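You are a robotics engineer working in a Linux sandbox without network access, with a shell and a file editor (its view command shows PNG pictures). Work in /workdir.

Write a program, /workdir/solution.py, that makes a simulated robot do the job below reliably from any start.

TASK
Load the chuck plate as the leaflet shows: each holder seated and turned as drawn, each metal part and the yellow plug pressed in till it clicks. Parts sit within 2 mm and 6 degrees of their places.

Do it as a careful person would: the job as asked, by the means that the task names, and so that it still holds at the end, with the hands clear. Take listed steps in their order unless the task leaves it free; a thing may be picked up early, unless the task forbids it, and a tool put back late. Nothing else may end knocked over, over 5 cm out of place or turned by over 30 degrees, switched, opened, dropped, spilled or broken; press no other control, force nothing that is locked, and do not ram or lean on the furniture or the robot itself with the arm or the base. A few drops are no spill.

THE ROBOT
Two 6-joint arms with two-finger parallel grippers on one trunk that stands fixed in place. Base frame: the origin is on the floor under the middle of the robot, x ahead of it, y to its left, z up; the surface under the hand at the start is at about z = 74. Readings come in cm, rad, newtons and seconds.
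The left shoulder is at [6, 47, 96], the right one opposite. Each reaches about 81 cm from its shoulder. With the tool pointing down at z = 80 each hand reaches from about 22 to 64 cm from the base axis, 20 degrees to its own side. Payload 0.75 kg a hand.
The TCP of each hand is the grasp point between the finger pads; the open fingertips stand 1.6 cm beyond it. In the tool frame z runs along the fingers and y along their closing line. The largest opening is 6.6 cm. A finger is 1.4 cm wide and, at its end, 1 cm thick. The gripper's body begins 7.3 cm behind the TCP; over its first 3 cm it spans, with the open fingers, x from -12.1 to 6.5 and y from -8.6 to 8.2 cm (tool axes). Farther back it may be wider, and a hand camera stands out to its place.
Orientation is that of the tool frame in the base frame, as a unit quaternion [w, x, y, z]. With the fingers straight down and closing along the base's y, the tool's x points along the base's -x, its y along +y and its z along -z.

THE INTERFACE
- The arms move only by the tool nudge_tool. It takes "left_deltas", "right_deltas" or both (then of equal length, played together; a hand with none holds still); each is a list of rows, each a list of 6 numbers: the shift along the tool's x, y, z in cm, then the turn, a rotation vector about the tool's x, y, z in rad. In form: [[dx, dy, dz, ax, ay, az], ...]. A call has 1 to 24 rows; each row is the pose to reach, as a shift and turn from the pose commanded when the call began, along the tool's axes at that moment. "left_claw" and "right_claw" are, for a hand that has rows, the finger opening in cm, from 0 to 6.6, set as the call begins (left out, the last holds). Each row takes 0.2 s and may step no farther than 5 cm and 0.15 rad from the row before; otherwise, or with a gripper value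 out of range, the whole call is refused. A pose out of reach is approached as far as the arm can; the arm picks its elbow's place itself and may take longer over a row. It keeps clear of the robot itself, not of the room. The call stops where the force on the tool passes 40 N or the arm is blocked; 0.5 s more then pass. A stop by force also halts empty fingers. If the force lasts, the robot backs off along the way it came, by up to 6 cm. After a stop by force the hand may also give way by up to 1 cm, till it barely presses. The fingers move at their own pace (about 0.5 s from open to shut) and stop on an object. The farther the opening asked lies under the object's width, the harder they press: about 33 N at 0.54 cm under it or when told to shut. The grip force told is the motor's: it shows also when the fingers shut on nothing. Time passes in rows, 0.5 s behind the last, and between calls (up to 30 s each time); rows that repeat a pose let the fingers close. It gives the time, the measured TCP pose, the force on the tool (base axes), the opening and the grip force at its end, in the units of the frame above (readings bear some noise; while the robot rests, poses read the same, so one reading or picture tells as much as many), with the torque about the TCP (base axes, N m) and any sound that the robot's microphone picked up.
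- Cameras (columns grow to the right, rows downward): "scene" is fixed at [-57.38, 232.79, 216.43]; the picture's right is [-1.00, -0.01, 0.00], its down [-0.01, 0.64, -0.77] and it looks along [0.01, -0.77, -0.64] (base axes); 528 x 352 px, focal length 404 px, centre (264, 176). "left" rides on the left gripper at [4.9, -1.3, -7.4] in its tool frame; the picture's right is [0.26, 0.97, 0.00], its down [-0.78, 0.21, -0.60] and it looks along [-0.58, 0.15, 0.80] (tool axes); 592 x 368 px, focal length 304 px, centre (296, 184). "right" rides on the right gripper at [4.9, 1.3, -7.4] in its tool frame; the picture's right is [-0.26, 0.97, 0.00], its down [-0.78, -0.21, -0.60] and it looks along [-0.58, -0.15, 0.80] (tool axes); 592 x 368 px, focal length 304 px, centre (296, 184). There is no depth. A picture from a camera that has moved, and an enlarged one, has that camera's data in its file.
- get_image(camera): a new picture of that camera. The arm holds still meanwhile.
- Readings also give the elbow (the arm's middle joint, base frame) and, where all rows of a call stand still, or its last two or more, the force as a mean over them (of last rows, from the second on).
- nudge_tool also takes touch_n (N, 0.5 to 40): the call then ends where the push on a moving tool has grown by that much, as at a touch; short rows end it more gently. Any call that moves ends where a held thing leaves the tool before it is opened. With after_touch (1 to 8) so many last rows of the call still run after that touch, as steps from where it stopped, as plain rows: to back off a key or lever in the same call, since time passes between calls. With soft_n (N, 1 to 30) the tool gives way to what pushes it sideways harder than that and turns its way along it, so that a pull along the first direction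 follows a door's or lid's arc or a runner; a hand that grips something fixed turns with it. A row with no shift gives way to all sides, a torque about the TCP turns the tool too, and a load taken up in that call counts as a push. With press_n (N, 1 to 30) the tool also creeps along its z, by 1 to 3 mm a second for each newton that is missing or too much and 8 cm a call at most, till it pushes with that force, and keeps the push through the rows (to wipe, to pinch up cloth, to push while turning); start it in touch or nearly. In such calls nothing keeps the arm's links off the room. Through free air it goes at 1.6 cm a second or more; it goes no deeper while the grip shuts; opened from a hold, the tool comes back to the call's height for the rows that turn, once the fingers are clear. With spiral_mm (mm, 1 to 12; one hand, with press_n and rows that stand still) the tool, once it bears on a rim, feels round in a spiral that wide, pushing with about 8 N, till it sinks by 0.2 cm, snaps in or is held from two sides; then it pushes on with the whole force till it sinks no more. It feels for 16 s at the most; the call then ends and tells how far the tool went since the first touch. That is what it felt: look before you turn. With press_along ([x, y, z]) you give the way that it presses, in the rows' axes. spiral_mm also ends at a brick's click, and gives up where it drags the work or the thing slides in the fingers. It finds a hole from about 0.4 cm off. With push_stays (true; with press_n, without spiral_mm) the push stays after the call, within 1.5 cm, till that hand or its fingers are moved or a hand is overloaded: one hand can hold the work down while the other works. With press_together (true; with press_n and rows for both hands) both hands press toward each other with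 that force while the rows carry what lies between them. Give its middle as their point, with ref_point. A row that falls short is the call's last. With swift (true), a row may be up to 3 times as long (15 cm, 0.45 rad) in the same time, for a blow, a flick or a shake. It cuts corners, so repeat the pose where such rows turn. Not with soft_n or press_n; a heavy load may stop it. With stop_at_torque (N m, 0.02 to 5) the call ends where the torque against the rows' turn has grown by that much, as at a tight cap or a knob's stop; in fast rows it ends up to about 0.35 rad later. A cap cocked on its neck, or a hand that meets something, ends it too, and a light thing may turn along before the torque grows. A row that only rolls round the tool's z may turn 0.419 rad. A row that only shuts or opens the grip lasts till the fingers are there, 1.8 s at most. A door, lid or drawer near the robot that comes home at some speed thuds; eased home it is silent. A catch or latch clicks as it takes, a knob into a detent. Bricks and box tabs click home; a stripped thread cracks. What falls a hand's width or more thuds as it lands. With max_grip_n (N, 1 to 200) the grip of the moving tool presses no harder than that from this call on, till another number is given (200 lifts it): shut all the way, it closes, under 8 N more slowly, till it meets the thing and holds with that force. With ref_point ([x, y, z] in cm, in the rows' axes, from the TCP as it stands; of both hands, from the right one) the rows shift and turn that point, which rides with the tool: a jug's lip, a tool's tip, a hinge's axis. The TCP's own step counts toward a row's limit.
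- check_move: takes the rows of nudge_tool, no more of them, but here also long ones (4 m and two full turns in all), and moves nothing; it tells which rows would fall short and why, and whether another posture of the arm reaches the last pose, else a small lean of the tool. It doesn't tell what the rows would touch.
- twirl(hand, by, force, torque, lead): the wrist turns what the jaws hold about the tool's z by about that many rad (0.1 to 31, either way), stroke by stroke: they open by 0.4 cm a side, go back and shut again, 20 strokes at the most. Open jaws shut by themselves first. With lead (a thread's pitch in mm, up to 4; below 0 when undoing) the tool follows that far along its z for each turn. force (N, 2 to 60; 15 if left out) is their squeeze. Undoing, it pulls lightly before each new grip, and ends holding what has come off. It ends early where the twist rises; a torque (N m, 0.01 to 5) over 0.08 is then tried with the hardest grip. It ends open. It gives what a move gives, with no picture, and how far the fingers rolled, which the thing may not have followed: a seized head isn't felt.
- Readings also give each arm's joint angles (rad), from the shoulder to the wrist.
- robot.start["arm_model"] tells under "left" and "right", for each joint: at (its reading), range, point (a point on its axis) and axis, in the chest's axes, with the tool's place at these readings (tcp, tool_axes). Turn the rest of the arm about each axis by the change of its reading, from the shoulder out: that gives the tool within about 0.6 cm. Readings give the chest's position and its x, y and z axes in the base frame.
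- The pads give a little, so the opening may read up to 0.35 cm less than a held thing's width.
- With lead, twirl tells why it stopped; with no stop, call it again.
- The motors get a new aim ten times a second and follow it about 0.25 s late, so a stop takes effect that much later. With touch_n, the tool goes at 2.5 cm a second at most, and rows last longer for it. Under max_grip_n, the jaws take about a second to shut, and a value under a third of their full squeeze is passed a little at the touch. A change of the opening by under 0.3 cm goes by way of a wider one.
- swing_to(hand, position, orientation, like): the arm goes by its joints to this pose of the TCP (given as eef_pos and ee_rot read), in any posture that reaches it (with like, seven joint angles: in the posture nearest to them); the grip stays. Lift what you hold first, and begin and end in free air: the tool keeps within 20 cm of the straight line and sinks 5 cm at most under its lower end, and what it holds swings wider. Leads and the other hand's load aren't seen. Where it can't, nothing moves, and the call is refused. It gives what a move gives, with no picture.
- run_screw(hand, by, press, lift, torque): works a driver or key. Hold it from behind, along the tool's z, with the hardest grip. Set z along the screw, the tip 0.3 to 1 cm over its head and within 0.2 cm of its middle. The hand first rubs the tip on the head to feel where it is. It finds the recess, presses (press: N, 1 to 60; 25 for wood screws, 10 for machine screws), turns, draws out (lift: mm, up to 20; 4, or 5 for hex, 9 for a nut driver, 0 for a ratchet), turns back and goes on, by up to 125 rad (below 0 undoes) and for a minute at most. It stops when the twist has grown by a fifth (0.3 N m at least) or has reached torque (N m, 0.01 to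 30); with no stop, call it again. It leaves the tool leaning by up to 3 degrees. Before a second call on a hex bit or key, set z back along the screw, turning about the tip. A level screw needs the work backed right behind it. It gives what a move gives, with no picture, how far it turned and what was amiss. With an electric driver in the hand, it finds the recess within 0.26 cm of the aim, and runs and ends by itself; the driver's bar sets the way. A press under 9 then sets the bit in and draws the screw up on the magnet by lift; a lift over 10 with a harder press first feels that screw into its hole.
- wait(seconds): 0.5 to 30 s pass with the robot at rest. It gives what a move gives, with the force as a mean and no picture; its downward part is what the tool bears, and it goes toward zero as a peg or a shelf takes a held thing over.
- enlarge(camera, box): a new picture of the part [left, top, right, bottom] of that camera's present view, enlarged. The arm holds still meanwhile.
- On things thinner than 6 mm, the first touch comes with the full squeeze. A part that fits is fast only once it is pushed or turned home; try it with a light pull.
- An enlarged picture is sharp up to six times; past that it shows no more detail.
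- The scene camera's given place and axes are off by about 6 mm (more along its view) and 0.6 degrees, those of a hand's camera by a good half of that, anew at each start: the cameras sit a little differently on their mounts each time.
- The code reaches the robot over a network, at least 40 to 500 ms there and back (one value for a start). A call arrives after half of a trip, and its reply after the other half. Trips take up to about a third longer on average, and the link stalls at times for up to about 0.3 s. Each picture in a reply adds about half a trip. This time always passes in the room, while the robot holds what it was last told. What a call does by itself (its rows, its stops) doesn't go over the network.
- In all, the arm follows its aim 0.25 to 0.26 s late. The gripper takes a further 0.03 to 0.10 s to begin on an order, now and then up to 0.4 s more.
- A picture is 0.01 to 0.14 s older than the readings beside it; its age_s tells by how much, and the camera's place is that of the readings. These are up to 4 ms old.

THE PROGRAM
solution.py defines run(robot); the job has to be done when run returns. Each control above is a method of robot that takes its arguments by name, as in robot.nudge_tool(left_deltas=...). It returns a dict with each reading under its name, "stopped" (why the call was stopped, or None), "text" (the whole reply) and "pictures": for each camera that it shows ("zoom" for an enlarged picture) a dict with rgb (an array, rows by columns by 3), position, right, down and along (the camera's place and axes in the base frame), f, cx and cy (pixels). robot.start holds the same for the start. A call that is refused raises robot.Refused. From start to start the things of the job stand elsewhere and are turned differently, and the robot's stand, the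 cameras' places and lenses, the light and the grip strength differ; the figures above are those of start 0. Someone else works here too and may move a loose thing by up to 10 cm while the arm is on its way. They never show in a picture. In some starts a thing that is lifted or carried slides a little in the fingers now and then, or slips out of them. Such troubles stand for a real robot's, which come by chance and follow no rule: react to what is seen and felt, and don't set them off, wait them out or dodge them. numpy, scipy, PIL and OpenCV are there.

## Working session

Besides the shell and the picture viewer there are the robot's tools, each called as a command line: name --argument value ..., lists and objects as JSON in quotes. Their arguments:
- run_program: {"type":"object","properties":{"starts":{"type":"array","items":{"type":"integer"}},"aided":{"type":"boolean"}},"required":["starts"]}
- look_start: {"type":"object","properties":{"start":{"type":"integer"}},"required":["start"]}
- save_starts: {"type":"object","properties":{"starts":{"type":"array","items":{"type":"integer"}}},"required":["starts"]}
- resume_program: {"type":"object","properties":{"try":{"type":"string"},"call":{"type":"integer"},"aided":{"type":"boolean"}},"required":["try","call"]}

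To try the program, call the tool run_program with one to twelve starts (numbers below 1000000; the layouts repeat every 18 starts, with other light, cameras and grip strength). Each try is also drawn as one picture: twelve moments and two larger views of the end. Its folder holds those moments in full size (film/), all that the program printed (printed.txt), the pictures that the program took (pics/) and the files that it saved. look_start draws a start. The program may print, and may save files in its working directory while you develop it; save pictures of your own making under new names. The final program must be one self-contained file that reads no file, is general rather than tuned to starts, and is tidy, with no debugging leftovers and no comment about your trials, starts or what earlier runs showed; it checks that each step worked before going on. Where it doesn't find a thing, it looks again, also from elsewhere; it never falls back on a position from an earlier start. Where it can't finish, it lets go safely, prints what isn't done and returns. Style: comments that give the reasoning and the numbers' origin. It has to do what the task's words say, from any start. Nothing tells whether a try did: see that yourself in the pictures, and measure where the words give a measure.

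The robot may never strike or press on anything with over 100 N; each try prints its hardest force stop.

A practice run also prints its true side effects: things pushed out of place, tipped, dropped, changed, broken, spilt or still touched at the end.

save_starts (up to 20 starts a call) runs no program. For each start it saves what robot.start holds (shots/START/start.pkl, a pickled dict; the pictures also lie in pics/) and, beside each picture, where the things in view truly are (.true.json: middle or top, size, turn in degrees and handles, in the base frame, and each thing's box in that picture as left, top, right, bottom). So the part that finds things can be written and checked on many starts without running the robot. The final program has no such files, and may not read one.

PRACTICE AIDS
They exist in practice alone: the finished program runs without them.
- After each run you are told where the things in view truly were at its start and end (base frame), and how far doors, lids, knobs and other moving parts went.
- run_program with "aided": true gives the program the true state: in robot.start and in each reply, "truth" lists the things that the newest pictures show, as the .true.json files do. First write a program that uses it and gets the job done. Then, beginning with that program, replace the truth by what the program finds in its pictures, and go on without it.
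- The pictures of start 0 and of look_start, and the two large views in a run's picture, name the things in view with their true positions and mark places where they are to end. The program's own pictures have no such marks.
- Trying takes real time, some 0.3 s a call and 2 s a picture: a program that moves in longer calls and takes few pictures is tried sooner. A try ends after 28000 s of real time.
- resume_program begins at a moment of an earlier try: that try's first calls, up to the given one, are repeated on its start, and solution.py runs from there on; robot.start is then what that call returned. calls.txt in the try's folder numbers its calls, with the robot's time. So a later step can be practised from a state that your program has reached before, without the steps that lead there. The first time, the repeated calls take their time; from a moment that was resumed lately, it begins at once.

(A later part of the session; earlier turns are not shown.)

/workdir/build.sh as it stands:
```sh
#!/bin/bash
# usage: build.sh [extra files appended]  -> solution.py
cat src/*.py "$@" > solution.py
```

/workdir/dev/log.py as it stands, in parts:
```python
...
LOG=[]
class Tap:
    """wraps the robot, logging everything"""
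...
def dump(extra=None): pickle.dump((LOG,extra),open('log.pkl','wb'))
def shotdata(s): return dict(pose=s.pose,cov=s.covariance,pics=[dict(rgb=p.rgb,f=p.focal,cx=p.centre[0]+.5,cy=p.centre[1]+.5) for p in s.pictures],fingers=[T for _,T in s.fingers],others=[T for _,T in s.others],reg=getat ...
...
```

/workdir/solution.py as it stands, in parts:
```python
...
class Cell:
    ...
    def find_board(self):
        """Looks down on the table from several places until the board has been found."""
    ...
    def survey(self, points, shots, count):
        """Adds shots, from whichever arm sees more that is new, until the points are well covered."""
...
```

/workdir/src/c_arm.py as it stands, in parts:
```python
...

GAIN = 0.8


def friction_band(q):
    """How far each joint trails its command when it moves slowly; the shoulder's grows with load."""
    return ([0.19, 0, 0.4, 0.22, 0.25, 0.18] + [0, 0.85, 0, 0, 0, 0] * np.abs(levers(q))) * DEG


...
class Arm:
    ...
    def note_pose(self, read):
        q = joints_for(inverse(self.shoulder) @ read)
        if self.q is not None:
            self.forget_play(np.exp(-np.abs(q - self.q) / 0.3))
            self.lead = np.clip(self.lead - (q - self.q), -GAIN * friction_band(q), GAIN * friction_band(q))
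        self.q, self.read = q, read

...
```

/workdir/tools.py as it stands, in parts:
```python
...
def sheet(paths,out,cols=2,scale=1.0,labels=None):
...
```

```bash
cd /workdir && cat src/d_vision.py
```

```text
# ----------------------------------------------------------------------------------------------
# Seeing.  The metal things mirror the table and the board, so their colours tell little, but
# their edges are sharp.  A search tries many poses against maps of edges; a fit then draws the
# best ones onto the edges to a fraction of a pixel.
# ----------------------------------------------------------------------------------------------

DIRECTIONS = 12             # edges are sorted by direction, in steps of 15 degrees
RANDOM = np.random.default_rng(0)


class Picture:
    def __init__(self, data):
        self.rgb, self.focal = data['rgb'], data['f']
        self.centre = np.array([data['cx'], data['cy']]) - 0.5      # pixel 0 spans 0 to 1
        self.size = np.array(self.rgb.shape[1::-1])

    def tone(self):
        """The root of the colours, in which an edge in the shade is as strong as a lit one."""
        return cv2.GaussianBlur(np.sqrt(self.rgb.astype(np.float32) / 255), (0, 0), 0.7)

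    def project(self, seen):
        return self.focal * seen[..., :2] / np.maximum(seen[..., 2:], 0.5) + self.centre

    def holds(self, pixels, margin=4):
        return ((pixels > margin) & (pixels < self.size - 1 - margin)).all(-1)


def across_edges(seen, tangents):
    """The normals in the picture of edges given in the camera's frame, scaled by foreshortening."""
    along = tangents[..., :2] - seen[..., :2] * tangents[..., 2:] / np.maximum(seen[..., 2:], 0.5)
    return along[..., ::-1] * [-1, 1]


def direction_of(normals):
    return np.round(np.arctan2(normals[..., 1], normals[..., 0]) / np.pi * DIRECTIONS
                    ).astype(int) % DIRECTIONS


def first_met(eye, points, screens, swell=-0.03):
    """As Solids.entry, for a list of solids with their poses."""
    share = np.ones(len(points))
    for solids, T in screens:
        back = inverse(T)
        share = np.minimum(share, solids.entry(carry(back, eye), carry(back, points), swell))
    return share


def screens_of(bodies):
    return [(body.shape.solids, body.pose) for body in bodies]


class Shot:
    """The pictures that a hand's camera took from one pose: the whole view, then enlargements."""

    def __init__(self, arm, picture, other_arm):
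        self.pictures = [Picture(picture)]
        self.pose, self.covariance = arm.camera()
        # The own fingers ride with the camera, so they are kept in its frame.
        self.fingers = [(solids, inverse(self.pose) @ T) for solids, T in arm.fingers()]
        self.others = other_arm.parts()
        self.maps = {}

    def sees(self, points, screens):
        """Which points nothing hides.  The robot's parts are taken 1.5 mm larger for safety."""
        robot = [(solids, self.pose @ T) for solids, T in self.fingers] + self.others
        eye = self.pose[:3, 3]
        return np.minimum(first_met(eye, points, robot, 0.15), first_met(eye, points, screens)) >= 1

    def edges(self, body, screens):
        """The numbers of the body's edge points that are in sight in the whole view."""
        some = body.shape.showing(carry(inverse(body.pose), self.pose[:3, 3]))
        points = carry(body.pose, body.shape.points[some])
        seen = carry(inverse(self.pose), points)
        inside = (seen[:, 2] > 2) & self.pictures[0].holds(self.pictures[0].project(seen))
        return some[inside][self.sees(points[inside], screens)]

    def edge_map(self, tolerance):
        """For each direction and pixel, how much an edge there speaks for a pose, or against it.

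        A clear edge within the tolerance counts about +0.5 and a blank -0.25.  The mean of the
        surroundings is taken off, so that print and clutter count as blank.  Behind the fingers
        nothing counts.
        """
        if tolerance not in self.maps:
            picture = self.pictures[0]
            tone = picture.tone()
            gx, gy = (cv2.Sobel(tone, -1, *order) / 8 for order in ((1, 0), (0, 1)))
            xx, yy, xy = (gx * gx).sum(2), (gy * gy).sum(2), (gx * gy).sum(2)
            strength, angle = np.sqrt(xx + yy), np.arctan2(2 * xy, xx - yy) / 2
            # The grain sets the median, and an edge is to stand well above it.
            strength = strength ** 2 / (strength ** 2 + (0.006 + 2 * np.median(strength)) ** 2)
            hidden = np.zeros(tone.shape[:2], np.uint8)
            for solids, T in self.fingers:
                for corners in solids.corners:
                    outline = picture.project(carry(T, corners)).astype(np.int32)
                    cv2.fillConvexPoly(hidden, cv2.convexHull(outline), 1)
            free = 1 - cv2.dilate(hidden, np.ones((15, 15), np.uint8))
            free[[0, -1]] = free[:, [0, -1]] = 0
            reach = cv2.getStructuringElement(cv2.MORPH_ELLIPSE, (2 * tolerance - 1,) * 2)
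            layers = []
            for k in range(DIRECTIONS):
                match = free * strength * np.cos(angle - k * np.pi / DIRECTIONS) ** 20
                match = cv2.GaussianBlur(cv2.dilate(match, reach), (0, 0), 0.5 * tolerance)
                layers.append(free * (match - cv2.blur(match, (12 * tolerance + 9,) * 2) - 0.25))
            self.maps[tolerance] = np.array(layers, np.float32)
        return self.maps[tolerance]

    def evidence(self, edge_map, points, tangents, shifts):
        """The map's value at each edge point, for each shift of the points: (..., shifts)."""
        picture, back = self.pictures[0], inverse(self.pose)
        seen = carry(back, points).astype(np.float32)
        layer = direction_of(across_edges(seen, tangents @ back[:3, :3].T))
        shifts = (shifts @ back[:3, :3].T).astype(np.float32)
        scale = picture.focal / np.maximum(seen[..., 2:] + shifts[:, 2], 0.5)
        column, row = (np.clip((seen[..., k, None] + shifts[:, k]) * scale
                               + np.float32(picture.centre[k] + 0.5), 0, picture.size[k] - 1
                               ).astype(np.int32) for k in (0, 1))
        width, height = picture.size
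        return edge_map.take((row + (layer * height).astype(np.int32)[..., None]) * int(width) + column)


def nearest_edges(tone, pixels, normals, reach):
    """How far along each normal the picture's edge lies, and how clear it is (0 to 1)."""
    steps = np.arange(-reach - 1, reach + 1.01, 0.5)
    profile = 0
    for aside in (-1.2, 0, 1.2):                     # three parallel lines even out the grain
        at = pixels + aside * normals[:, ::-1] * [-1, 1]
        at = (at[:, None] + steps[:, None] * normals[:, None]).astype(np.float32)
        profile = profile + cv2.remap(tone, at, None, cv2.INTER_LINEAR,
                                      borderMode=cv2.BORDER_REPLICATE) / 3
    slope = norm(profile[:, 2:] - profile[:, :-2])
    left, middle, right, steps = slope[:, :-2], slope[:, 1:-1], slope[:, 2:], steps[2:-2]
    merit = ((middle >= right) & (middle > left)) * np.minimum(middle, 0.06) * np.exp(
        -(steps / reach) ** 2)
    best = np.arange(len(pixels)), merit.argmax(1)
    peak = 0.25 * (left - right)[best] / np.minimum((left - 2 * middle + right)[best], -1e-6)
    clear = np.clip((middle[best] - 0.006) / 0.03, 0, 1) * (merit[best] > 0)
    return steps[best[1]] + np.clip(peak, -0.25, 0.25), clear


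def fit(shots, bodies, free, screens, reaches=(5, 4, 3, 2, 2, 1.5)):
    """Draws the bodies' edges onto those of the shots, by least squares.

    `free` gives the prior covariance of each shot or body that may move.  Each of these gets
    `covariance` (afterwards) and `measured` (by the pictures alone).  Each body gets `seen`, the
    length of its edges in sight over all shots, and `found`, how much of that lies on an edge.
    """
    slots = {item: slice(6 * k, 6 * k + 6) for k, item in enumerate(free)}
    priors = {item: item.pose for item in free}
    tones = {picture: picture.tone() for shot in shots for picture in shot.pictures}
    for count, reach in enumerate(reaches):
        if count in (0, len(reaches) // 2):
            sight = {(shot, body): shot.edges(body, screens + screens_of(
                [other for other in bodies if other is not body]))
                for shot in shots for body in bodies}
        normal, pull = np.zeros((6 * len(free),) * 2), np.zeros(6 * len(free))
        for body in bodies:
            body.seen = body.found = 1e-6
        for (shot, body), some in sight.items():
            relative = inverse(shot.pose) @ body.pose
            for picture in shot.pictures[::-1]:      # each point counts in its largest picture
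                seen = carry(relative, body.shape.points[some])
                inside = picture.holds(picture.project(seen))
                used, seen, some = some[inside], seen[inside], some[~inside]
                if not len(used):
                    continue
                normals = across_edges(seen, body.shape.tangents[used] @ relative[:3, :3].T)
                lengths, normals = body.shape.lengths[used] * norm(normals), unit(normals)
                pixels_per_cm = picture.focal / seen[:, 2]
                # Roundings and small errors of the shapes take up more pixels in a close view.
                blur = np.sqrt(1 + (np.median(pixels_per_cm) / 30) ** 2)
                offsets, clear = nearest_edges(tones[picture], picture.project(seen), normals,
                                               reach * blur)
                body.seen += lengths.sum()
                body.found += (lengths * np.minimum(2 * clear, 1))[np.abs(offsets) < blur].sum()
                # About eight pixels of an edge make one measurement that is good to half a pixel.
                weights = (clear * np.minimum(lengths * pixels_per_cm / 8, 1) / (0.5 * blur) ** 2
                           / (1 + (offsets / (0.3 * reach * blur)) ** 2))
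                slopes = pixels_per_cm[:, None] * np.c_[
                    normals, -(normals * seen[:, :2]).sum(1) / seen[:, 2]] @ shot.pose[:3, :3].T
                points, rows = carry(shot.pose, seen), np.zeros((len(used), len(pull)))
                for item, sign in ((body, 1), (shot, -1)):
                    if item in free:
                        rows[:, slots[item]] = sign * np.c_[
                            slopes, np.cross(points - item.pose[:3, 3], slopes)]
                normal += rows.T @ (rows * weights[:, None])
                pull += rows.T @ (weights * offsets)
        for item, slot in slots.items():
            item.measured = inverse(normal[slot, slot] + 1e-4 * np.eye(6))
            normal[slot, slot] += inverse(free[item])
            pull[slot] += inverse(free[item]) @ step_between(item.pose, priors[item])
        covariance = inverse(normal)
        for item, slot in slots.items():
            item.pose = stepped(item.pose, (covariance @ pull)[slot])
            item.covariance = covariance[slot, slot]


def home_in(merit, start, covariance, count=1500):
    """The best pose near `start`, by sampling ever more narrowly round the best samples so far."""
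    steps, information = RANDOM.multivariate_normal(np.zeros(6), covariance, count), inverse(covariance)
    for shrink, tolerance in ((0.3, 5), (0.2, 5), (0.12, 3), (0.08, 3), (0.04, 2), (0.02, 2)):
        merits = merit(stepped(start, steps), tolerance)
        merits -= 0.01 * np.abs(merits).max() * ((steps @ information) * steps).sum(1) / 2
        best = steps[np.argsort(-merits)[:count // 60]]
        steps = best[RANDOM.integers(len(best), size=count)] + RANDOM.multivariate_normal(
            np.zeros(6), shrink ** 2 * covariance + 0.2 * np.cov(best.T), count)
        steps[:len(best)] = best
    return stepped(start, best[0])
```

```bash
cd /workdir && cat src/e_cell.py; cat dev/log.py dev/prod.py dev/x2.py dev/x3.py tools.py
```

```text
# ----------------------------------------------------------------------------------------------
# The cell: what stands where, moves that keep clear of it, and pictures tied to the board.
# ----------------------------------------------------------------------------------------------

TABLE = Solids([box(200, 200, (TABLE_Z - 30, TABLE_Z))])
# In the base frame: the trunk; and what is kept out of until it has been looked at, namely the
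# layer in which the tallest thing could stand and the back of the table, where leaflets stand.
TRUNK = Solids([box((-20, 17), 62, (0, 97))])
UNSEEN_LAYER = Solids([box(200, 200, (70, BOARD_HEIGHT + 11))])
UNSEEN_BACK = Solids([box((64, 200), 200, (70, BOARD_HEIGHT + 27))])
PARKED = np.array([0, -0.35, 1.85, 0, 1.6, 0])     # the hand high and close to its own shoulder


class Stuck(Exception):
    """A step could not be done as planned."""


def eased(count):
    return (1 - np.cos(np.arange(1, count + 1) * np.pi / count)) / 2


class Cell:
    def __init__(self, robot):
        self.robot = robot
        self.arms = [Arm(robot, side) for side in ('left', 'right')]
        self.board = Body(board_shape(), pose())
        self.leaflet = None
        self.things = []
        self.surveyed = False

    def other(self, arm):
        return self.arms[arm is self.arms[0]]

    def standing(self, but=()):
        """The bodies on the table."""
        held = [arm.load for arm in self.arms]
        return [body for body in [self.board, self.leaflet] + self.things
                if body is not None and body not in but and body not in held]

    def obstacles(self, arm, but=(), with_other_arm=True):
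        found = [(TABLE, pose()), (TRUNK, arm.base)] + screens_of(self.standing(but))
        found += [(UNSEEN_LAYER, arm.base)] * (not self.surveyed)
        found += [(UNSEEN_BACK, arm.base)] * (self.leaflet is None)
        other = self.other(arm)
        if with_other_arm:
            found += other.parts()
            if other.load:
                found.append((other.load.shape.solids, other.tool @ other.load.in_hand))
        return found

    @staticmethod
    def gaps(points, obstacles, within=3.0):
        """The least distance of each set of points from the obstacles."""
        gaps = np.full(points.shape[:-2], within)
        for solids, T in obstacles:
            gaps = np.minimum(gaps, solids.gaps(carry(inverse(T), points), within).min(-1))
        return gaps

    def room(self, arm, postures):
        """How clear the arm and its load are of everything, in each of the postures."""
        points = list(arm.skin(postures, arm.opening))
        if arm.load:
            points.append(carry(arm.tool_at(postures) @ arm.load.in_hand, arm.load.kind.skin))
        return self.gaps(np.concatenate(points, -2), self.obstacles(arm))

    # -- moving --------------------------------------------------------------------------------

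    def follow(self, arm, postures, rest=0, **options):
        """Runs through the postures, one a row, and stands for `rest` rows at the end."""
        parts = np.array_split(postures, -(-len(postures) // (24 - rest)))
        for part in parts:
            reply = arm.nudge(part, rest * (part is parts[-1]), **options)
            if reply['stopped']:
                break
        return reply

    def route(self, arm, goal):
        """Waypoints in joint space: straight there if that is clear, else up, over and down."""
        start, best = arm.posture, (-np.inf, None)
        for lifts in sorted(itertools.product((0, 0.12, 0.25, 0.4, 0.6), repeat=2), key=sum):
            # Leaning back at the shoulder lifts the hand at any reach; the wrist keeps its aim.
            tops = [np.clip(q + lift * np.array([0, -1, 0, 0, 1, 0]), np.minimum(JOINTS_LOW, q),
                            np.maximum(JOINTS_HIGH, q)) for q, lift in zip((start, goal), lifts)]
            way = [start, *tops, goal]
            path = np.vstack([np.linspace(a, b, 2 + int(np.abs(b - a) @ [30, 30, 25, 8, 10, 6]))
                              for a, b in zip(way, way[1:])])
            room, places = self.room(arm, path), arm.tool_at(path)[:, :3, 3]
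            # In flight the arm may be 2 cm off its way; near the ends it is slow and true.
            needed = np.minimum(2.5, np.minimum(*(0.7 * room[k] + 0.2 * norm(places - places[k])
                                                  for k in (0, -1))) - 0.1)
            best = max(best, ((room - needed).min(), way), key=lambda pair: pair[0])
            if best[0] >= 0:
                break
        if best[0] < -1:
            raise Stuck(f'no clear way for the {arm.side} arm')
        return best[1]

    def travel(self, arm, goal, **options):
        way = self.route(arm, goal)
        for a, b in zip(way, way[1:]):
            tools = arm.tool_at(np.linspace(a, b, 12))
            steps = np.abs(step_between(tools[:-1], tools[1:]))
            # Rows may be 5 cm and 0.15 rad long; easing makes the middle ones pi/2 times the mean.
            count = 11 * np.pi / 2 * max(norm(steps[:, :3]).max() / (3.0 if arm.load else 4.0),
                                         norm(steps[:, 3:]).max() / 0.12)
            if count > 0.3:
                reply = self.follow(arm, a + np.outer(eased(int(count) + 2), b - a), **options)
                if reply['stopped']:
                    raise Stuck(f'the {arm.side} arm was stopped on its way: {reply["stopped"]}')

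    def glide(self, arm, target, pace=1.2, rest=0, **options):
        """Moves the tool along a straight line, by at most `pace` cm a row."""
        step = step_between(arm.tool, target)
        count = int(np.pi / 2 * max(norm(step[:3]) / pace, norm(step[3:]) / 0.1)) + 1
        postures = arm.posture_for(stepped(arm.tool, np.outer(eased(count), step)))
        if np.isnan(postures).any():
            raise Stuck(f'out of the {arm.side} arm\'s reach')
        return self.follow(arm, postures, rest, **options)

    # -- looking -------------------------------------------------------------------------------

    def shoot(self, arm):
        picture = self.robot.get_image(camera=arm.side)['pictures'][arm.side]
        return Shot(arm, picture, self.other(arm))

    def enlarge(self, arm, shot, points):
        """Adds an enlargement that holds the points, unless it would gain little."""
        whole = shot.pictures[0]
        pixels = np.clip(whole.project(carry(inverse(shot.pose), points)), 0, whole.size)
        share = max((np.ptp(pixels, axis=0) + 16) / whole.size)
        if share < 0.75:
            size = whole.size * max(share, 1 / 5)
            corner = np.clip((pixels.min(0) + pixels.max(0) - size) / 2, 0, whole.size - size)
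            reply = self.robot.enlarge(camera=arm.side, box=np.r_[corner, corner + size].round().tolist())
            shot.pictures.append(Picture(reply['pictures']['zoom']))

    def board_merit(self, shot, count=160):
        """A function that rates poses of the board in the shot, from edges that show at present."""
        shape = self.board.shape
        some = shot.edges(self.board, screens_of(self.standing([self.board])))
        if len(some) < 30:
            return None
        some = RANDOM.choice(some, count, p=shape.lengths[some] / shape.lengths[some].sum())
        return lambda poses, tolerance: shot.evidence(
            shot.edge_map(tolerance), carry(poses, shape.points[some]),
            shape.tangents[some] @ np.swapaxes(poses[:, :3, :3], 1, 2), np.zeros((1, 3))).mean((1, 2))

    def register(self, arm, shot, least=25):
        """Finds where the camera truly was, from the board's edges, and teaches that to the arm."""
        expected, prior = shot.pose, shot.covariance
        screens = screens_of(self.standing([self.board]))
        for widening in (0, 2, 12):
            shot.pose = expected
            merit = self.board_merit(shot) if widening else True
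            if merit is None:
                break
            if widening:
                shot.pose = home_in(lambda cameras, tolerance: merit(expected @ inverse(cameras), tolerance),
                                    expected, widening * prior)
            elif np.trace(prior[3:, 3:]) > (0.8 * DEG) ** 2:
                continue                            # too unsure for the fit's reach of 5 pixels
            fit([shot], [self.board], {shot: prior * (1 + widening)}, screens)
            shot.quality = self.board.found / self.board.seen, self.board.seen, widening
            if self.board.found > max(0.6 * self.board.seen, least):
                # The shapes' own small errors set a floor under what one picture can tell.
                arm.learn(shot.pose, shot.measured + doubt(0.03, 0.06))
                shot.covariance = shot.covariance + doubt(0.01, 0.02)
                if not self.other(arm).taught:
                    self.other(arm).guess = arm.base
                return True
        shot.pose, shot.covariance = expected, prior
        return False

    def look(self, arm):
        shot = self.shoot(arm)
        shot.registered = self.register(arm, shot)
        return shot

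    def viewpoint(self, arm, points, distances, earlier=(), but=(), steepness=(30, 85), keep_off=()):
        """A clear posture from which the camera sees most of the points, and from a new side.

        `earlier` lists the places of earlier cameras, each with which of the points it saw.
        """
        count, lens = 6000, Picture(self.robot.start['pictures'][arm.side])
        aims = points[RANDOM.integers(len(points), size=count)] / 2 + points.mean(0) / 2
        sights = about(EZ, RANDOM.uniform(-np.pi, np.pi, count)) @ about(
            EY, np.pi / 2 + RANDOM.uniform(*steepness, count) * DEG)
        # The aim lies in the upper half of the picture, which the fingers leave free.
        axes = (sights @ about(EZ, RANDOM.uniform(-np.pi, np.pi, count))
                @ about(EX, -RANDOM.uniform(5, 22, count) * DEG))
        cameras = pose(aims - sights[:, :, 2] * RANDOM.uniform(*distances, (count, 1)), axes)
        postures = arm.posture_for(cameras @ inverse(arm.eye))
        usable = leeway(postures) > 0.05
        cameras, postures = cameras[usable], postures[usable]

        seen = carry(inverse(cameras), points)
        fingers = [(FINGER_SOLIDS, inverse(arm.eye) @ T) for T in finger_frames(arm.opening)]
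        worth = (lens.holds(lens.project(seen), 15) & (seen[..., 2] > 5)
                 & (first_met(np.zeros(3), seen.reshape(-1, 3), fingers, 0.3) >= 1).reshape(seen.shape[:2]))
        worth = worth * np.minimum(1, np.mean(distances) / norm(seen)) ** 2
        for eye, saw in earlier:
            likeness = (unit(cameras[:, None, :3, 3] - points) * unit(eye - points)).sum(-1)
            worth = worth * np.where(saw, 0.6 * np.minimum(np.arccos(likeness.clip(-1, 1)), 1), 1)
        thrift = 1 / (1 + 0.08 * norm(postures - arm.posture))
        screens = screens_of(self.standing(but)) + self.other(arm).parts()
        best = 0, None
        for k in np.argsort(-worth.sum(1) * thrift)[:400]:
            if worth[k].sum() * thrift[k] <= 1.03 * best[0]:
                break
            merit = thrift[k] * worth[k] @ (first_met(cameras[k, :3, 3], points, screens) >= 1)
            if merit > best[0] and self.room(arm, postures[k]) > 2.5 and self.gaps(
                    np.vstack(arm.skin(postures[k], arm.opening)), keep_off) > 2.5:
                best = merit, postures[k]
        return best

    # -- the first looks -----------------------------------------------------------------------

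    def find_board(self):
        """Looks down on the table from several places until the board has been found."""
        shape = self.board.shape
        for arm, y in zip(self.arms * 3, (10, -10, 25, -25, 0, -40)):
            self.travel(self.other(arm), PARKED)
            tool = pose([27, y, 110 - BOARD_HEIGHT], about(EY, np.pi + 5 * DEG))
            self.travel(arm, arm.posture_for(tool))
            shot, base = self.shoot(arm), arm.guess
            # The board is tried at every cm and every 3 degrees; the tolerance of 5 pixels takes
            # up these steps and the camera's tilt.
            some = shape.showing(np.array([-3.0, 0, 45]))
            some = RANDOM.choice(some, 200, p=shape.lengths[some] / shape.lengths[some].sum())
            shifts = np.array(list(itertools.product(np.arange(25, 56.0), np.arange(-35, 36.0), [0])))
            guesses = []
            for axes in about(EZ, np.arange(0, 360, 3) * DEG):
                merits = shot.evidence(shot.edge_map(5), shape.points[some] @ axes.T,
                                       shape.tangents[some] @ axes.T, shifts).mean(0)
                guesses.append((merits.max(), pose(shifts[merits.argmax()], axes)))
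            for _, guess in sorted(guesses, key=lambda pair: -pair[0])[:4]:
                arm.guess = inverse(guess) @ base
                shot.pose, shot.covariance = arm.camera()
                shot.others = []
                if self.register(arm, shot, least=150):
                    return shot
            arm.guess = base
        raise Stuck('the board with the chuck plate was not found')

    def survey(self, points, shots, count):
        """Adds shots, from whichever arm sees more that is new, until the points are well covered."""
        earlier = []
        for shot in shots:
            earlier.append(self.coverage(shot, points))
        for number in range(count):
            arm = self.arms[2 * number // count]
            self.travel(self.other(arm), PARKED)
            merit, posture = self.viewpoint(arm, points, (28, 42), earlier, steepness=(45, 88))
            self.travel(arm, posture)
            shots.append(self.look(arm))
            earlier.append(self.coverage(shots[-1], points))

    def coverage(self, shot, points):
        seen, whole = carry(inverse(shot.pose), points), shot.pictures[0]
        return shot.pose[:3, 3], (whole.holds(whole.project(seen), 15) & (norm(seen) < 55)
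                                  & shot.sees(points, screens_of(self.standing())))


import pickle, time
LOG=[]
class Tap:
    """wraps the robot, logging everything"""
    def __init__(s,robot): s.r=robot; s.start=robot.start; s.Refused=robot.Refused; s.truth={}; s.keep(robot.start)
    def keep(s,r):
        if r.get('truth'): s.last_truth=r['truth']
    def __getattr__(s,name):
        f=getattr(s.r,name)
        def g(**k):
            r=f(**k); s.keep(r); LOG.append((name,k,r)); return r
        return g
def dump(extra=None): pickle.dump((LOG,extra),open('log.pkl','wb'))
def shotdata(s): return dict(pose=s.pose,cov=s.covariance,pics=[dict(rgb=p.rgb,f=p.focal,cx=p.centre[0]+.5,cy=p.centre[1]+.5) for p in s.pictures],fingers=[T for _,T in s.fingers],others=[T for _,T in s.others],reg=getattr(s,'registered',True),q=getattr(s,'quality',None))
np.set_printoptions(precision=2,suppress=True,linewidth=200)
import glob,os,sys,pickle,time
os.environ.setdefault('OMP_NUM_THREADS','1')
sys.path.insert(0,'/workdir')
exec(compile(''.join(open(f).read() for f in sorted(glob.glob('/workdir/src/*.py'))),'/workdir/tmp/all.py','exec'))
open('/workdir/tmp/all.py','w').write(''.join(open(f).read() for f in sorted(glob.glob('/workdir/src/*.py'))))
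from tools import sheet,loadpics
np.set_printoptions(precision=3,suppress=True,linewidth=200)
def run(robot):
    robot=Tap(robot); cell=Cell(robot); t=time.process_time()
    shots=[]
    try:
        shots=[cell.find_board()]
        pts=np.array(list(itertools.product(np.arange(-10,36,4.0),np.arange(-48,42,4.0),[2.0])))
        cell.survey(pts,shots,12)
        robot.get_image(camera='scene')
        for a in cell.arms:
          cell.travel(cell.other(a),PARKED); sg=1 if a.side=='left' else -1
          for place in ([32,30*sg,94],[40,2*sg,94]):
            q0=joints_for(inverse(a.shoulder)@pose(place,about(EY,np.pi))); cell.travel(a,q0)
            cmd=read_pose(robot.start,a.side)
            for n,k,r in LOG:
                if a.side+'_deltas' in k: row=np.array(k[a.side+'_deltas'][-1]); cmd=cmd@pose(row[:3],turn(row[3:]))
            def go(q):
                nonlocal cmd
                qc=joints_for(inverse(a.shoulder)@cmd); R=a.shoulder@links(qc+np.outer(eased(6),q-qc))[6]
                rows=step_between(pose(),inverse(cmd)@R).round(5); a.note(robot.nudge_tool(**{a.side+'_deltas':rows.tolist()})); cmd=cmd@pose(rows[-1,:3],turn(rows[-1,3:]))
            def rep(t): print('ID',a.side,place[0],t,(joints_for(inverse(a.shoulder)@cmd)-a.q)/DEG,levers(a.q)[1:3],a.force,file=F)
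            F=open('id.txt','a')
            for d in (3,0,3,0):
                go(q0+d*DEG); rep(f'{"+" if d else "-"} t0 ')
            for d in (3,0):
                go(q0+d*DEG)
                for w in (1,3,16): a.note(robot.wait(seconds=w)); rep(f'{"+" if d else "-"} w{w:<2}')
            F.close()
    finally:
        truth=[r['truth'] for n,k,r in LOG if r.get('truth')]+[robot.start.get('truth')]
        for n,k,r in LOG: r.pop('pictures',None)
        dump(dict(shots=[shotdata(s) for s in shots],truth=truth,start=robot.start,arms=[(a.guess,a.errors,a.spread) for a in cell.arms]))
def run(robot):
    global GAIN
    assert np.allclose(about(EY,0.3),turn(EY*0.3))
    robot=Tap(robot); cell=Cell(robot); cell.surveyed=True; cell.board=None; rng=np.random.default_rng(1)
    cell.travel(cell.arms[1],PARKED); a=cell.arms[0]
    for place,tilt in (([36,13.5,16],0),([36,-9,16],30)):
      T0=pose(place,about(EX,-tilt*DEG)@about(EY,np.pi))
      for GAIN in (1e-6,0.6,1.0):
        cell.travel(a,a.posture_for(raised(T0,6))); E=[]; D=[]
        def err(T): e=step_between(T,a.tool); tip=e[:3]+np.cross(e[3:],[0,0,-4]); return [norm(tip[:2]),abs(tip[2]),norm(e[3:])/DEG]
        for rep in range(5):
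            T=stepped(T0,np.r_[rng.normal(0,.15,2),0,rng.normal(0,.4*DEG,3)]); row=[]
            for k in range(3): cell.glide(a,raised(T,3)); row.append(err(raised(T,3)))
            T=stepped(T,np.r_[rng.normal(0,.1,2),0,rng.normal(0,.3*DEG,3)])
            for k in range(3): cell.glide(a,raised(T,3)); row.append(err(raised(T,3)))
            for h in (2.6,2.2,1.8,1.4,1.0,0.6): cell.glide(a,raised(T,h)); row.append(err(raised(T,h)))
            E.append(row)
        print(place,GAIN); print(np.sqrt((np.array(E)**2).mean(0)).T)
    dump()
import cv2, numpy as np, json, sys
def sheet(paths,out,cols=2,scale=1.0,labels=None):
    ims=[cv2.imread(p) if isinstance(p,str) else p for p in paths]
    ims=[cv2.resize(i,None,fx=scale,fy=scale,interpolation=cv2.INTER_CUBIC if scale>1 else cv2.INTER_AREA) for i in ims]
    h=max(i.shape[0] for i in ims); w=max(i.shape[1] for i in ims)
    rows=(len(ims)+cols-1)//cols
    S=np.zeros((rows*h,cols*w,3),np.uint8)
    for k,i in enumerate(ims):
        r,c=divmod(k,cols); S[r*h:r*h+i.shape[0],c*w:c*w+i.shape[1]]=i
        lab=labels[k] if labels else (paths[k].split('/')[-1] if isinstance(paths[k],str) else str(k))
        cv2.putText(S,lab,(c*w+4,r*h+14),cv2.FONT_HERSHEY_SIMPLEX,0.45,(0,255,255),1)
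    cv2.imwrite(out,S)
import pickle
def loadpics(run):
    L=pickle.load(open(f'runs/{run}/log.pkl','rb')); out=[]
    for e in L:
        if e[0]=='pic':
            r=e[2]; p=dict(list(r['pictures'].values())[0]); p['tag']=e[1]; p['state']=r.get('state'); p['side']=r.get('side'); p['truth']=r.get('truth'); out.append(p)
    return out
def bgr(p,flip=True):
    i=np.ascontiguousarray(p['rgb'][:,:,::-1])
    return cv2.rotate(i,cv2.ROTATE_180) if flip else i
def show(ps,out,cols=3,scale=1.0,flip=True):
    sheet([bgr(p,flip) for p in ps],out,cols,scale,[p['tag'] for p in ps])
def camT(p):
    T=np.eye(4); R=np.array([p['right'],p['down'],p['along']]).T; u,_,v=np.linalg.svd(R); T[:3,:3]=u@v; T[:3,3]=p['position']; return T
def rectify(p,T,O,U,V,ur,vr,res=40,grid=1):
    us=np.arange(ur[0],ur[1],1/res); vs=np.arange(vr[0],vr[1],1/res)
    uu,vv=np.meshgrid(us,vs); X=np.array(O)+uu[...,None]*np.array(U)+vv[...,None]*np.array(V)
    C=(X-T[:3,3])@T[:3,:3]
    mx=(p['f']*C[...,0]/C[...,2]+p['cx']-0.5).astype(np.float32); my=(p['f']*C[...,1]/C[...,2]+p['cy']-0.5).astype(np.float32)
    im=cv2.remap(bgr(p,False),mx,my,cv2.INTER_CUBIC)
    im=(255*(im/255.)**0.75).astype(np.uint8)
    if grid:
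        for a in np.arange(np.ceil(ur[0]/grid)*grid,ur[1],grid):
            x=int(round((a-ur[0])*res)); cv2.putText(im,'%g'%a,(x-6,12),0,0.35,(0,255,255),1)
            for b in np.arange(np.ceil(vr[0]/grid)*grid,vr[1],grid):
                y=int(round((b-vr[0])*res)); cv2.drawMarker(im,(x,y),(0,0,255),cv2.MARKER_CROSS,5,1); cv2.putText(im,'%g'%b,(1,y+3),0,0.35,(0,255,255),1)
    return im
def ticks(p,scale=2,step=50):
    im=cv2.resize(bgr(p,False),None,fx=scale,fy=scale,interpolation=cv2.INTER_CUBIC)
    im=(255*(im/255.)**0.75).astype(np.uint8)
    for x in range(0,592,step):
        cv2.putText(im,str(x),(x*scale,12),0,0.4,(0,255,255),1)
        for y in range(0,368,step):
            cv2.drawMarker(im,(x*scale,y*scale),(0,0,255),cv2.MARKER_CROSS,7,1); cv2.putText(im,str(y),(0,y*scale+4),0,0.4,(0,255,255),1)
    return im
def plot(series,w=900,h=220,title='',xlim=None,ylim=None):
    """series: list of (x,y,style) style '-' or '.'"""
    im=np.full((h,w,3),255,np.uint8); X=np.concatenate([s[0] for s in series]); Y=np.concatenate([s[1] for s in series])
    x0,x1=xlim or (np.nanmin(X),np.nanmax(X)); y0,y1=ylim or (np.nanmin(Y),np.nanmax(Y)); x1+=1e-9; y1+=1e-9
    f=lambda x,y:(int(40+(x-x0)/(x1-x0)*(w-50)),int(h-18-(y-y0)/(y1-y0)*(h-28)))
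    def tk(a,b):
        s=10**np.floor(np.log10((b-a)/3)); s*=1 if (b-a)/s<8 else 2 if (b-a)/s<16 else 5; return np.arange(np.ceil(a/s)*s,b,s)
    for y in tk(y0,y1): cv2.line(im,f(x0,y),f(x1,y),(215,)*3 if abs(y)>1e-9 else (120,)*3); cv2.putText(im,'%.3g'%round(y,6),(0,f(x0,y)[1]+4),0,0.35,(0,0,0))
    for x in tk(x0,x1): cv2.line(im,f(x,y0),f(x,y1),(215,)*3); cv2.putText(im,'%.3g'%round(x,6),(f(x,y0)[0]-8,h-4),0,0.35,(0,0,0))
    for (x,y,st),c in zip(series,[(200,0,0),(0,0,220),(0,150,0),(150,0,150),(0,150,200),(0,0,0)]*3):
        P=[f(a,b) for a,b in zip(x,y) if np.isfinite(a+b)]
        for p in P: cv2.circle(im,p,2,c,-1)
        if st=='-':
            for a,b in zip(P,P[1:]): cv2.line(im,a,b,c)
    cv2.putText(im,title,(50,14),0,0.45,(0,0,0)); return im
```

View /workdir/start0/pics/000_scene.png

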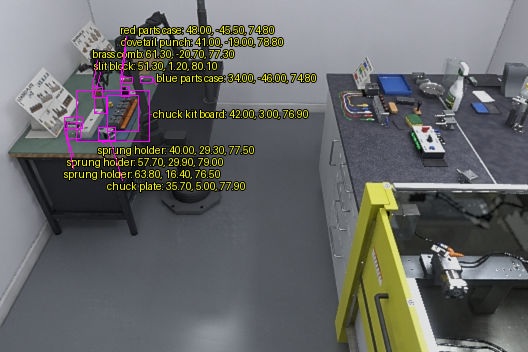

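```bash
cd /workdir && cat > dev/v0.py <<'E'
exec(open('dev/prod.py').read())
import json
L,X=pickle.load(open('runs/008_start10/log.pkl','rb'))
sheet([cv2.rotate(s['pics'][0]['rgb'][:,:,::-1],cv2.ROTATE_180) for s in X['shots']][:12],'tmp/a.png',3,0.9)
for t in X['truth'][-1]: print(t)
for k in range(18):
    fs=sorted(glob.glob(f'shots/{k}/pics/*scene*.true.json'))
    T=json.load(open(fs[0]))
    if k==0: print(T if not isinstance(T,list) else '')
E
python dev/v0.py; ls shots/0 shots/0/pics; ls runs/008_start10
```

```text
{'name': 'sprung holder', 'centre': [58.4, 22.3, 79.0], 'size': [5.0, 5.6, 10.0], 'yaw': 65.0, 'tilt': 0, 'foot_top_z': [74.0, 84.0]}
{'name': 'sprung holder', 'centre': [49.5, 3.9, 79.0], 'size': [5.0, 5.6, 10.0], 'yaw': 180.0, 'tilt': 44, 'foot_top_z': [73.5, 84.4]}
{'name': 'sprung holder', 'centre': [65.2, -29.1, 79.0], 'size': [5.0, 5.6, 10.0], 'yaw': -132.0, 'tilt': 0, 'foot_top_z': [74.0, 84.0]}
{'name': 'slit block', 'centre': [52.0, -34.7, 80.1], 'size': [2.6, 4.9, 10.2], 'yaw': -124.0, 'tilt': 0, 'foot_top_z': [75.0, 85.2]}
{'name': 'brass comb', 'centre': [67.1, -21.5, 75.3], 'size': [2.6, 4.9, 6.6], 'yaw': -174.0, 'tilt': 90, 'foot_top_z': [74.0, 76.6]}
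{'name': 'dovetail punch', 'centre': [32.5, -40.9, 78.8], 'size': [2.6, 4.9, 7.6], 'yaw': -58.0, 'tilt': 0, 'foot_top_z': [75.0, 82.6]}
{'name': 'blanking plug', 'centre': [38.4, -31.9, 77.0], 'size': [3.0, 3.0, 4.0], 'yaw': 109.0, 'tilt': 0, 'foot_top_z': [75.0, 79.0]}
{'name': 'chuck plate', 'centre': [40.7, -10.0, 77.9], 'size': [37.0, 11.6, 5.8], 'yaw': -90.0, 'tilt': 0, 'foot_top_z': [75.0, 80.7]}
{'name': 'chuck kit board', 'centre': [47.0, -12.0, 76.9], 'size': [60.0, 30.0, 5.8], 'yaw': -90.0, 'tilt': 0, 'foot_top_z': [74.0, 79.8]}
{'time_s': 0.0, 'things': [{'name': 'sprung holder', 'centre': [40.0, 29.3, 77.5], 'size': [5.0, 5.6, 10.0], 'yaw': 168.0, 'tilt': 90, 'foot_top_z': [75.0, 80.0], 'box': [98, 127, 115, 140]}, {'name': 'sprung holder', 'centre': [57.7, 29.9, 79.0], 'size': [5.0, 5.6, 10.0], 'yaw': -93.0, 'tilt': 0, 'foot_top_z': [74.0, 84.0], 'box': [67, 122, 80, 138]}, {'name': 'sprung holder', 'centre': [63.8, 16.4, 76.5], 'size': [5.0, 5.6, 10.0], 'yaw': -180.0, 'tilt': 90, 'foot_top_z': [74.0, 79.0], 'box': [64, 117, 82, 128]}, {'name': 'slit block', 'centre': [51.3, 1.2, 80.1], 'size': [2.6, 4.9, 10.2], 'yaw': -91.0, 'tilt': 0, 'foot_top_z': [75.0, 85.2], 'box': [94, 97, 106, 113]}, {'name': 'brass comb', 'centre': [61.3, -20.7, 77.3], 'size': [2.6, 4.9, 6.6], 'yaw': -55.0, 'tilt': 0, 'foot_top_z': [74.0, 80.6], 'box': [92, 87, 102, 97]}, {'name': 'dovetail punch', 'centre': [41.0, -19.0, 78.8], 'size': [2.6, 4.9, 7.6], 'yaw': 114.0, 'tilt': 0, 'foot_top_z': [75.0, 82.6], 'box': [121, 86, 129, 96]}, {'name': 'blanking plug', 'centre': [46.7, -3.9, 77.0], 'size': [3.0, 3.0, 4.0], 'yaw': 134.0, 'tilt': 0, 'foot_top_z': [75.0, 79.0]}, {'name': 'chuck plate', 'centre': [35.7, 5.0, 77.9], 'size': [37.0, 11.6, 5.8], 'yaw': -90.0, 'tilt': 0, 'foot_top_z':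 [75.0, 80.7], 'box': [107, 95, 138, 131]}, {'name': 'chuck kit board', 'centre': [42.0, 3.0, 76.9], 'size': [60.0, 30.0, 5.8], 'yaw': -90.0, 'tilt': 0, 'foot_top_z': [74.0, 79.8], 'box': [76, 90, 149, 141]}, {'name': 'blue parts case', 'centre': [34.0, -46.0, 74.8], 'size': [8.8, 5.0, 1.7], 'yaw': -8.0, 'tilt': 0, 'foot_top_z': [74.0, 75.7], 'box': [140, 77, 152, 82]}, {'name': 'red parts case', 'centre': [48.0, -45.5, 74.8], 'size': [8.8, 5.0, 1.7], 'yaw': 7.0, 'tilt': 0, 'foot_top_z': [74.0, 75.7], 'box': [120, 77, 132, 82]}]}
shots/0:
pics
start.pkl

shots/0/pics:
000_left.json
000_left.png
000_left.true.json
000_right.json
000_right.png
000_right.true.json
000_scene.json
000_scene.png
000_scene.true.json
calls.txt
film
film.png
id.txt
log.pkl
pics
printed.txt
solution.py
```

View /workdir/tmp/a.png

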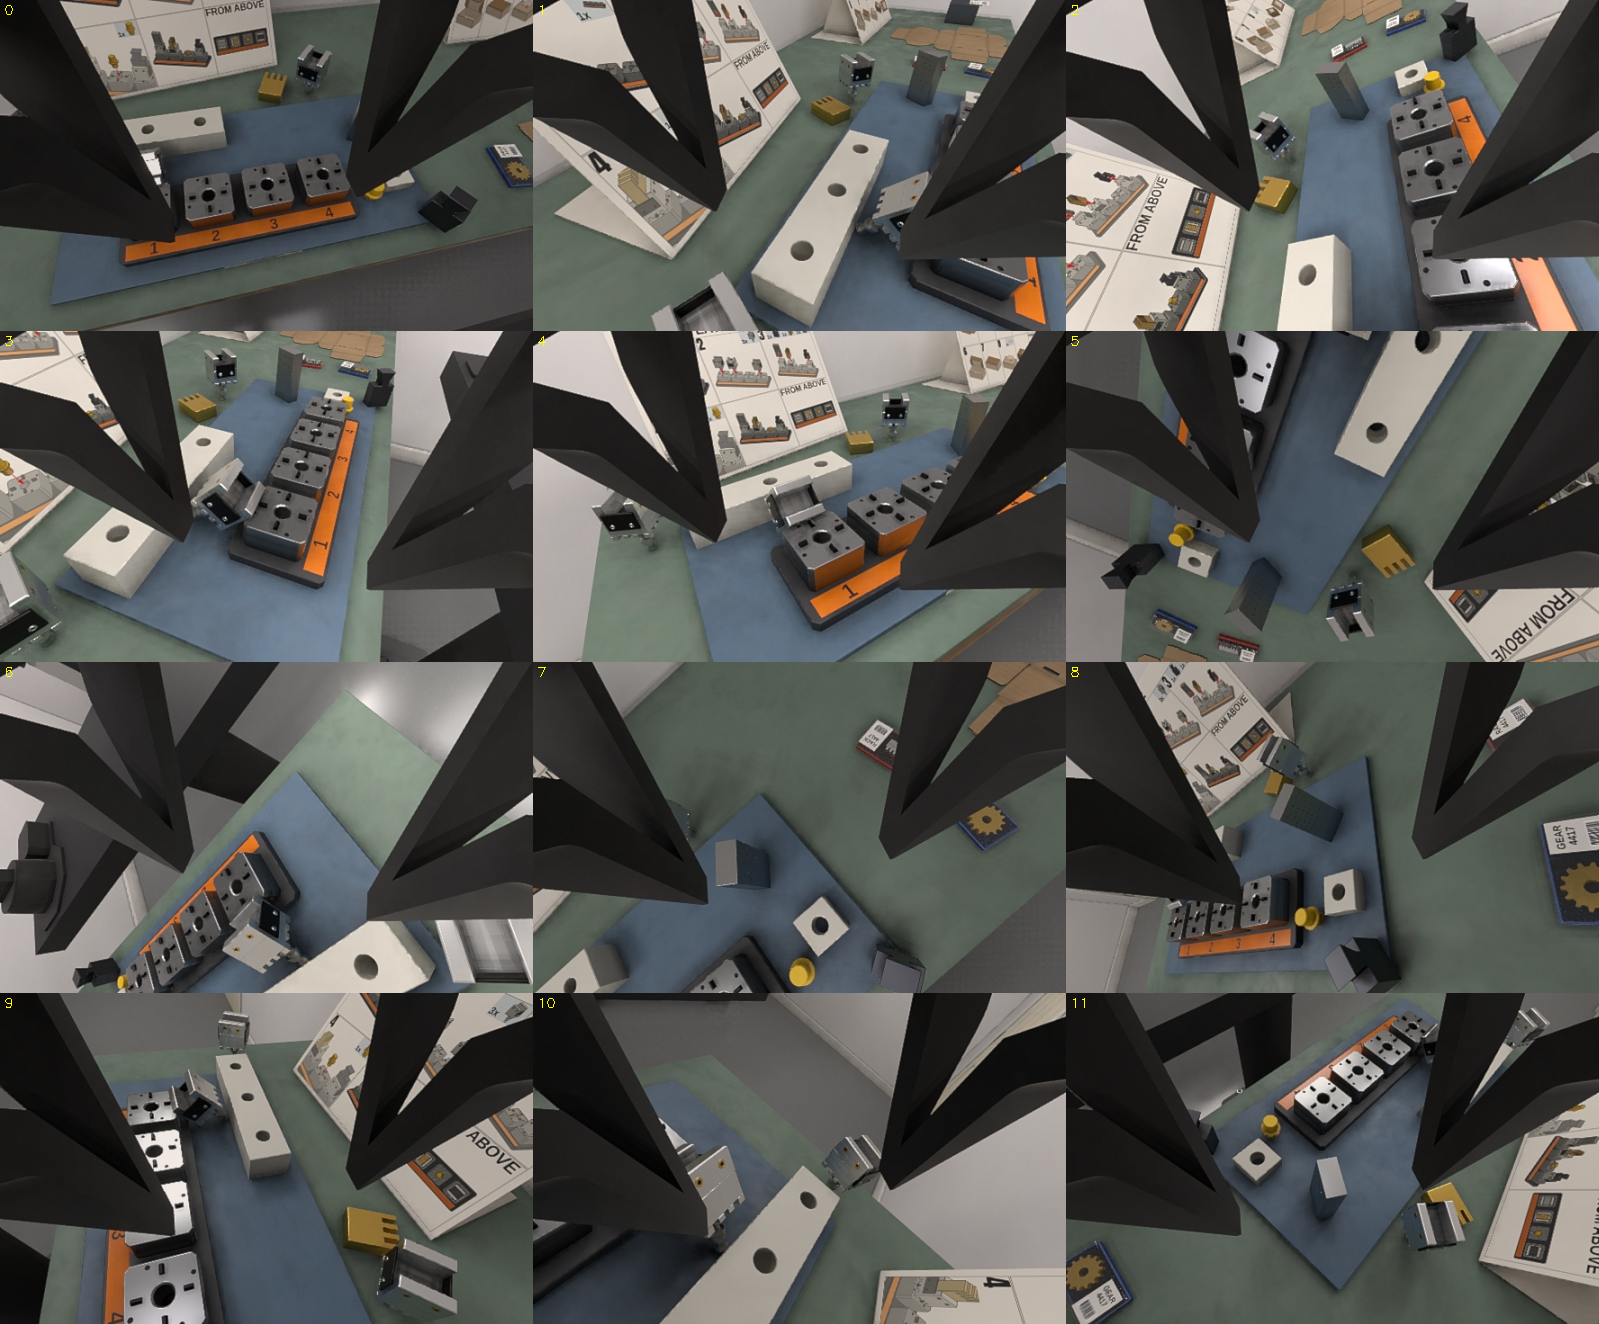

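```bash
cd /workdir && cat > dev/lay.py <<'E'
import json,glob,numpy as np
def layout(k):
    T=json.load(open(f'/workdir/shots/{k}/pics/000_scene.true.json'))['things']
    P=[t for t in T if t['name']=='chuck plate'][0]['centre']
    return P,T
if __name__=='__main__':
  for k in range(18):
    P,T=layout(k)
    print(k,P[:2],' | '.join(f"{t['name'].split()[-1][:4]} {t['centre'][0]:.0f},{t['centre'][1]:.0f},{t['centre'][2]:.1f} y{t['yaw']:.0f}"+(f" T{t['tilt']}" if t['tilt'] else '') for t in T if t['name'].split()[-1] in('holder','block','comb','punch','plug')))
E
python dev/lay.py; python -c "
import pickle
s=pickle.load(open('/workdir/shots/3/start.pkl','rb'))
print(s.keys()); print(s['text'][:1500]); print(s['arm_model']['left'])
"
```

```text
0 [35.7, 5.0] hold 40,29,77.5 y168 T90 | hold 58,30,79.0 y-93 | hold 64,16,76.5 y-180 T90 | bloc 51,1,80.1 y-91 | comb 61,-21,77.3 y-55 | punc 41,-19,78.8 y114 | plug 47,-4,77.0 y134
1 [35.7, 5.0] hold 58,14,79.0 y-4 | hold 59,6,79.0 y56 | hold 61,29,79.0 y-107 | bloc 61,-21,79.1 y143 | comb 52,-22,78.3 y-108 | punc 47,-6,78.8 y74 | plug 34,-31,76.0 y-38
2 [35.7, 0.0] hold 61,5,79.0 y-161 | hold 46,-6,80.0 y15 | hold 54,-8,80.0 y-162 | bloc 30,-26,80.1 y178 | comb 63,-23,75.3 y-178 T90 | punc 47,-31,78.8 y-38 | plug 38,-22,77.0 y-124
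3 [35.7, -5.0] hold 58,22,79.0 y178 | hold 47,6,80.3 y166 T3 | hold 59,-14,79.0 y-51 | bloc 48,-17,80.1 y-171 | comb 29,-36,78.3 y105 | punc 59,-30,77.8 y6 | plug 45,-29,77.0 y18
4 [35.7, 15.0] hold 60,17,79.0 y55 | hold 59,28,79.0 y-79 | hold 51,9,80.0 y-151 | bloc 41,-13,80.1 y-163 | comb 46,-4,78.3 y-23 | punc 61,6,77.8 y-158 | plug 55,-16,77.0 y84
5 [35.7, -5.0] hold 47,26,79.0 y125 | hold 45,5,77.9 y-55 T61 | hold 60,13,79.0 y-63 | bloc 37,-44,75.3 y0 T90 | comb 54,-6,78.3 y108 | punc 48,-33,78.8 y-53 | plug 55,-15,77.0 y136
6 [40.7, 10.0] hold 51,7,80.0 y180 | hold 66,33,79.0 y-89 | hold 68,12,76.5 y151 T90 | bloc 50,-15,80.1 y89 | comb 33,-18,78.3 y-118 | punc 54,-22,78.8 y-111
7 [35.7, -5.0] hold 49,26,79.0 y125 | hold 61,12,79.0 y-13 | hold 60,1,76.8 y139 T90 | bloc 53,-19,80.1 y32 | comb 43,-35,78.3 y-38 | punc 45,-4,78.8 y162 | plug 30,-36,77.0 y143
8 [35.7, -5.0] hold 56,24,79.0 y41 | hold 46,-1,80.0 y176 | hold 59,-4,79.0 y176 | bloc 40,-41,79.1 y151 | comb 46,-9,78.3 y85 | punc 48,-36,78.8 y23 | plug 61,-21,76.0 y-101
9 [35.7, 0.0] hold 46,15,80.0 y91 | hold 60,17,79.0 y-138 | hold 60,3,79.0 y70 | bloc 66,-9,76.4 y-68 T90 | comb 44,-36,75.3 y88 T90 | punc 48,-23,78.8 y18
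10 [40.7, -10.0] hold 58,22,79.0 y65 | hold 50,4,79.0 y180 T44 | hold 65,-29,79.0 y-132 | bloc 52,-35,80.1 y-124 | comb 67,-22,75.3 y-174 T90 | punc 32,-41,78.8 y-58 | plug 38,-32,77.0 y109
11 [35.7, -5.0] hold 46,-6,77.8 y170 T90 | hold 59,-7,79.0 y122 | hold 55,25,79.0 y165 | bloc 46,-22,80.1 y-9 | comb 62,-28,75.3 y-147 T90 | punc 44,-33,78.8 y88 | plug 50,-11,77.0 y103
dict_keys(['stopped', 'text', 'clock', 'left_eef_pos', 'left_ee_rot', 'left_contact_force', 'left_moment', 'left_gripper_width', 'left_grip_force', 'left_joint angles', 'left_elbow', 'right_eef_pos', 'right_ee_rot', 'right_contact_force', 'right_moment', 'right_gripper_width', 'right_grip_force', 'right_joint angles', 'right_elbow', 'chest position', 'chest axes', 'pictures', 'arm_model'])
clock: 0.0
left_eef_pos: [34.8, 5.31, 97.43]
left_ee_rot: [-0.005, 0.003, 1.0, 0.006]
left_contact_force: [-0.4, 0.5, 0.9]
left_moment: [0.02, 0.0, 0.02]
left_gripper_width: 6.61
left_grip_force: 0.0
left_joint angles: [0.965, 0.562, 0.0, 1.037, 0.002, 1.56, 0.96]
left_elbow: [18.05, 29.89, 118.16]
right_eef_pos: [43.01, -41.28, 100.15]
right_ee_rot: [-0.008, -0.001, 1.0, -0.001]
right_contact_force: [0.0, 0.8, 0.5]
right_moment: [0.0, 0.01, 0.0]
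right_gripper_width: 6.61
right_grip_force: 0.1
right_joint angles: [0.154, 0.077, 0.0, 1.672, 0.0, 1.408, 0.15]
right_elbow: [14.2, -45.29, 125.27]
chest position: [0.0, -0.0, 96.02]
chest axes: [[1.0, 0.0, 0.0], [0.0, 1.0, 0.0], [0.0, 0.0, 1.0]]
{'at': [0.96587, 0.5613, 0.0, 1.03673, 0.00175, 1.5605, 0.95958], 'range': [[-3.05433, 3.05433], [-1.81514, 1.22173], [0.0, 0.0], [0.03491, 3.10669], [-3.05433, 3.05433], [-1.8326, 2.19911], [-3.05433, 3.05433]], 'point': [[6.0, 47.0, -4.8], [6.0, 47.0, 0.0], [6.0, 47.0, 0.0], [17.95, 29.72, 22.23], [29.32, 13.27, 21.68], [35.01, 5.05, 21.41], [34.89, 5.19, 10.94]], 'axis': [[0.0, 0.0, -1.0], [0.8225, 0.5687, 0.0], [0.0, 0.0, 0.0], [0.8225, 0.5687, 0.0], [-0.5685, 0.8222, 0.0273], [0.8225, 0.5688, -0.0018], [0.0111, -0.0129, 0.9999]], 'slides': [False, False, False, False, False, False, False], 'tcp': [34.79, 5.31, 1.44], 'tool_axes': [[-0.9999, 0.0053, 0.0103], [0.0054, 0.9999, 0.0128], [-0.0103, 0.0129, -0.9999]]}Traceback (most recent call last):
  File "/workdir/dev/lay.py", line 8, in <module>
    P,T=layout(k)
        ~~~~~~^^^
  File "/workdir/dev/lay.py", line 4, in layout
    P=[t for t in T if t['name']=='chuck plate'][0]['centre']
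      ~~~~~~~~~~~~~~~~~~~~~~~~~~~~~~~~~~~~~~~~~~^^^
IndexError: list index out of range
```

```bash
cd /workdir && python - <<'E'
import re
s=open('src/c_arm.py').read()
s=s.replace("GAIN = 0.8\n\n\n","").replace("-GAIN * friction_band(q), GAIN * friction_band(q)","-friction_band(q), friction_band(q)").replace("GAIN * friction_band","friction_band")
open('src/c_arm.py','w').write(s)
E
cat > dev/x4.py <<'E'
def run(robot):
    robot=Tap(robot); cell=Cell(robot)
    shots=[]
    try:
        shots=[cell.find_board()]
        pts=np.array(list(itertools.product(np.arange(-10,36,4.0),np.arange(-48,42,4.0),[2.0])))
        cell.survey(pts,shots,12)
        robot.get_image(camera='scene')
    finally:
        truth=[r['truth'] for n,k,r in LOG if r.get('truth')]+[robot.start.get('truth')]
        for n,k,r in LOG: r.pop('pictures',None)
        dump(dict(shots=[shotdata(s) for s in shots],truth=truth,start=robot.start,arms=[(a.guess,a.errors,a.spread) for a in cell.arms]))
E
./build.sh dev/log.py dev/x4.py; grep -n GAIN solution.py
```

```text
(no output)
```

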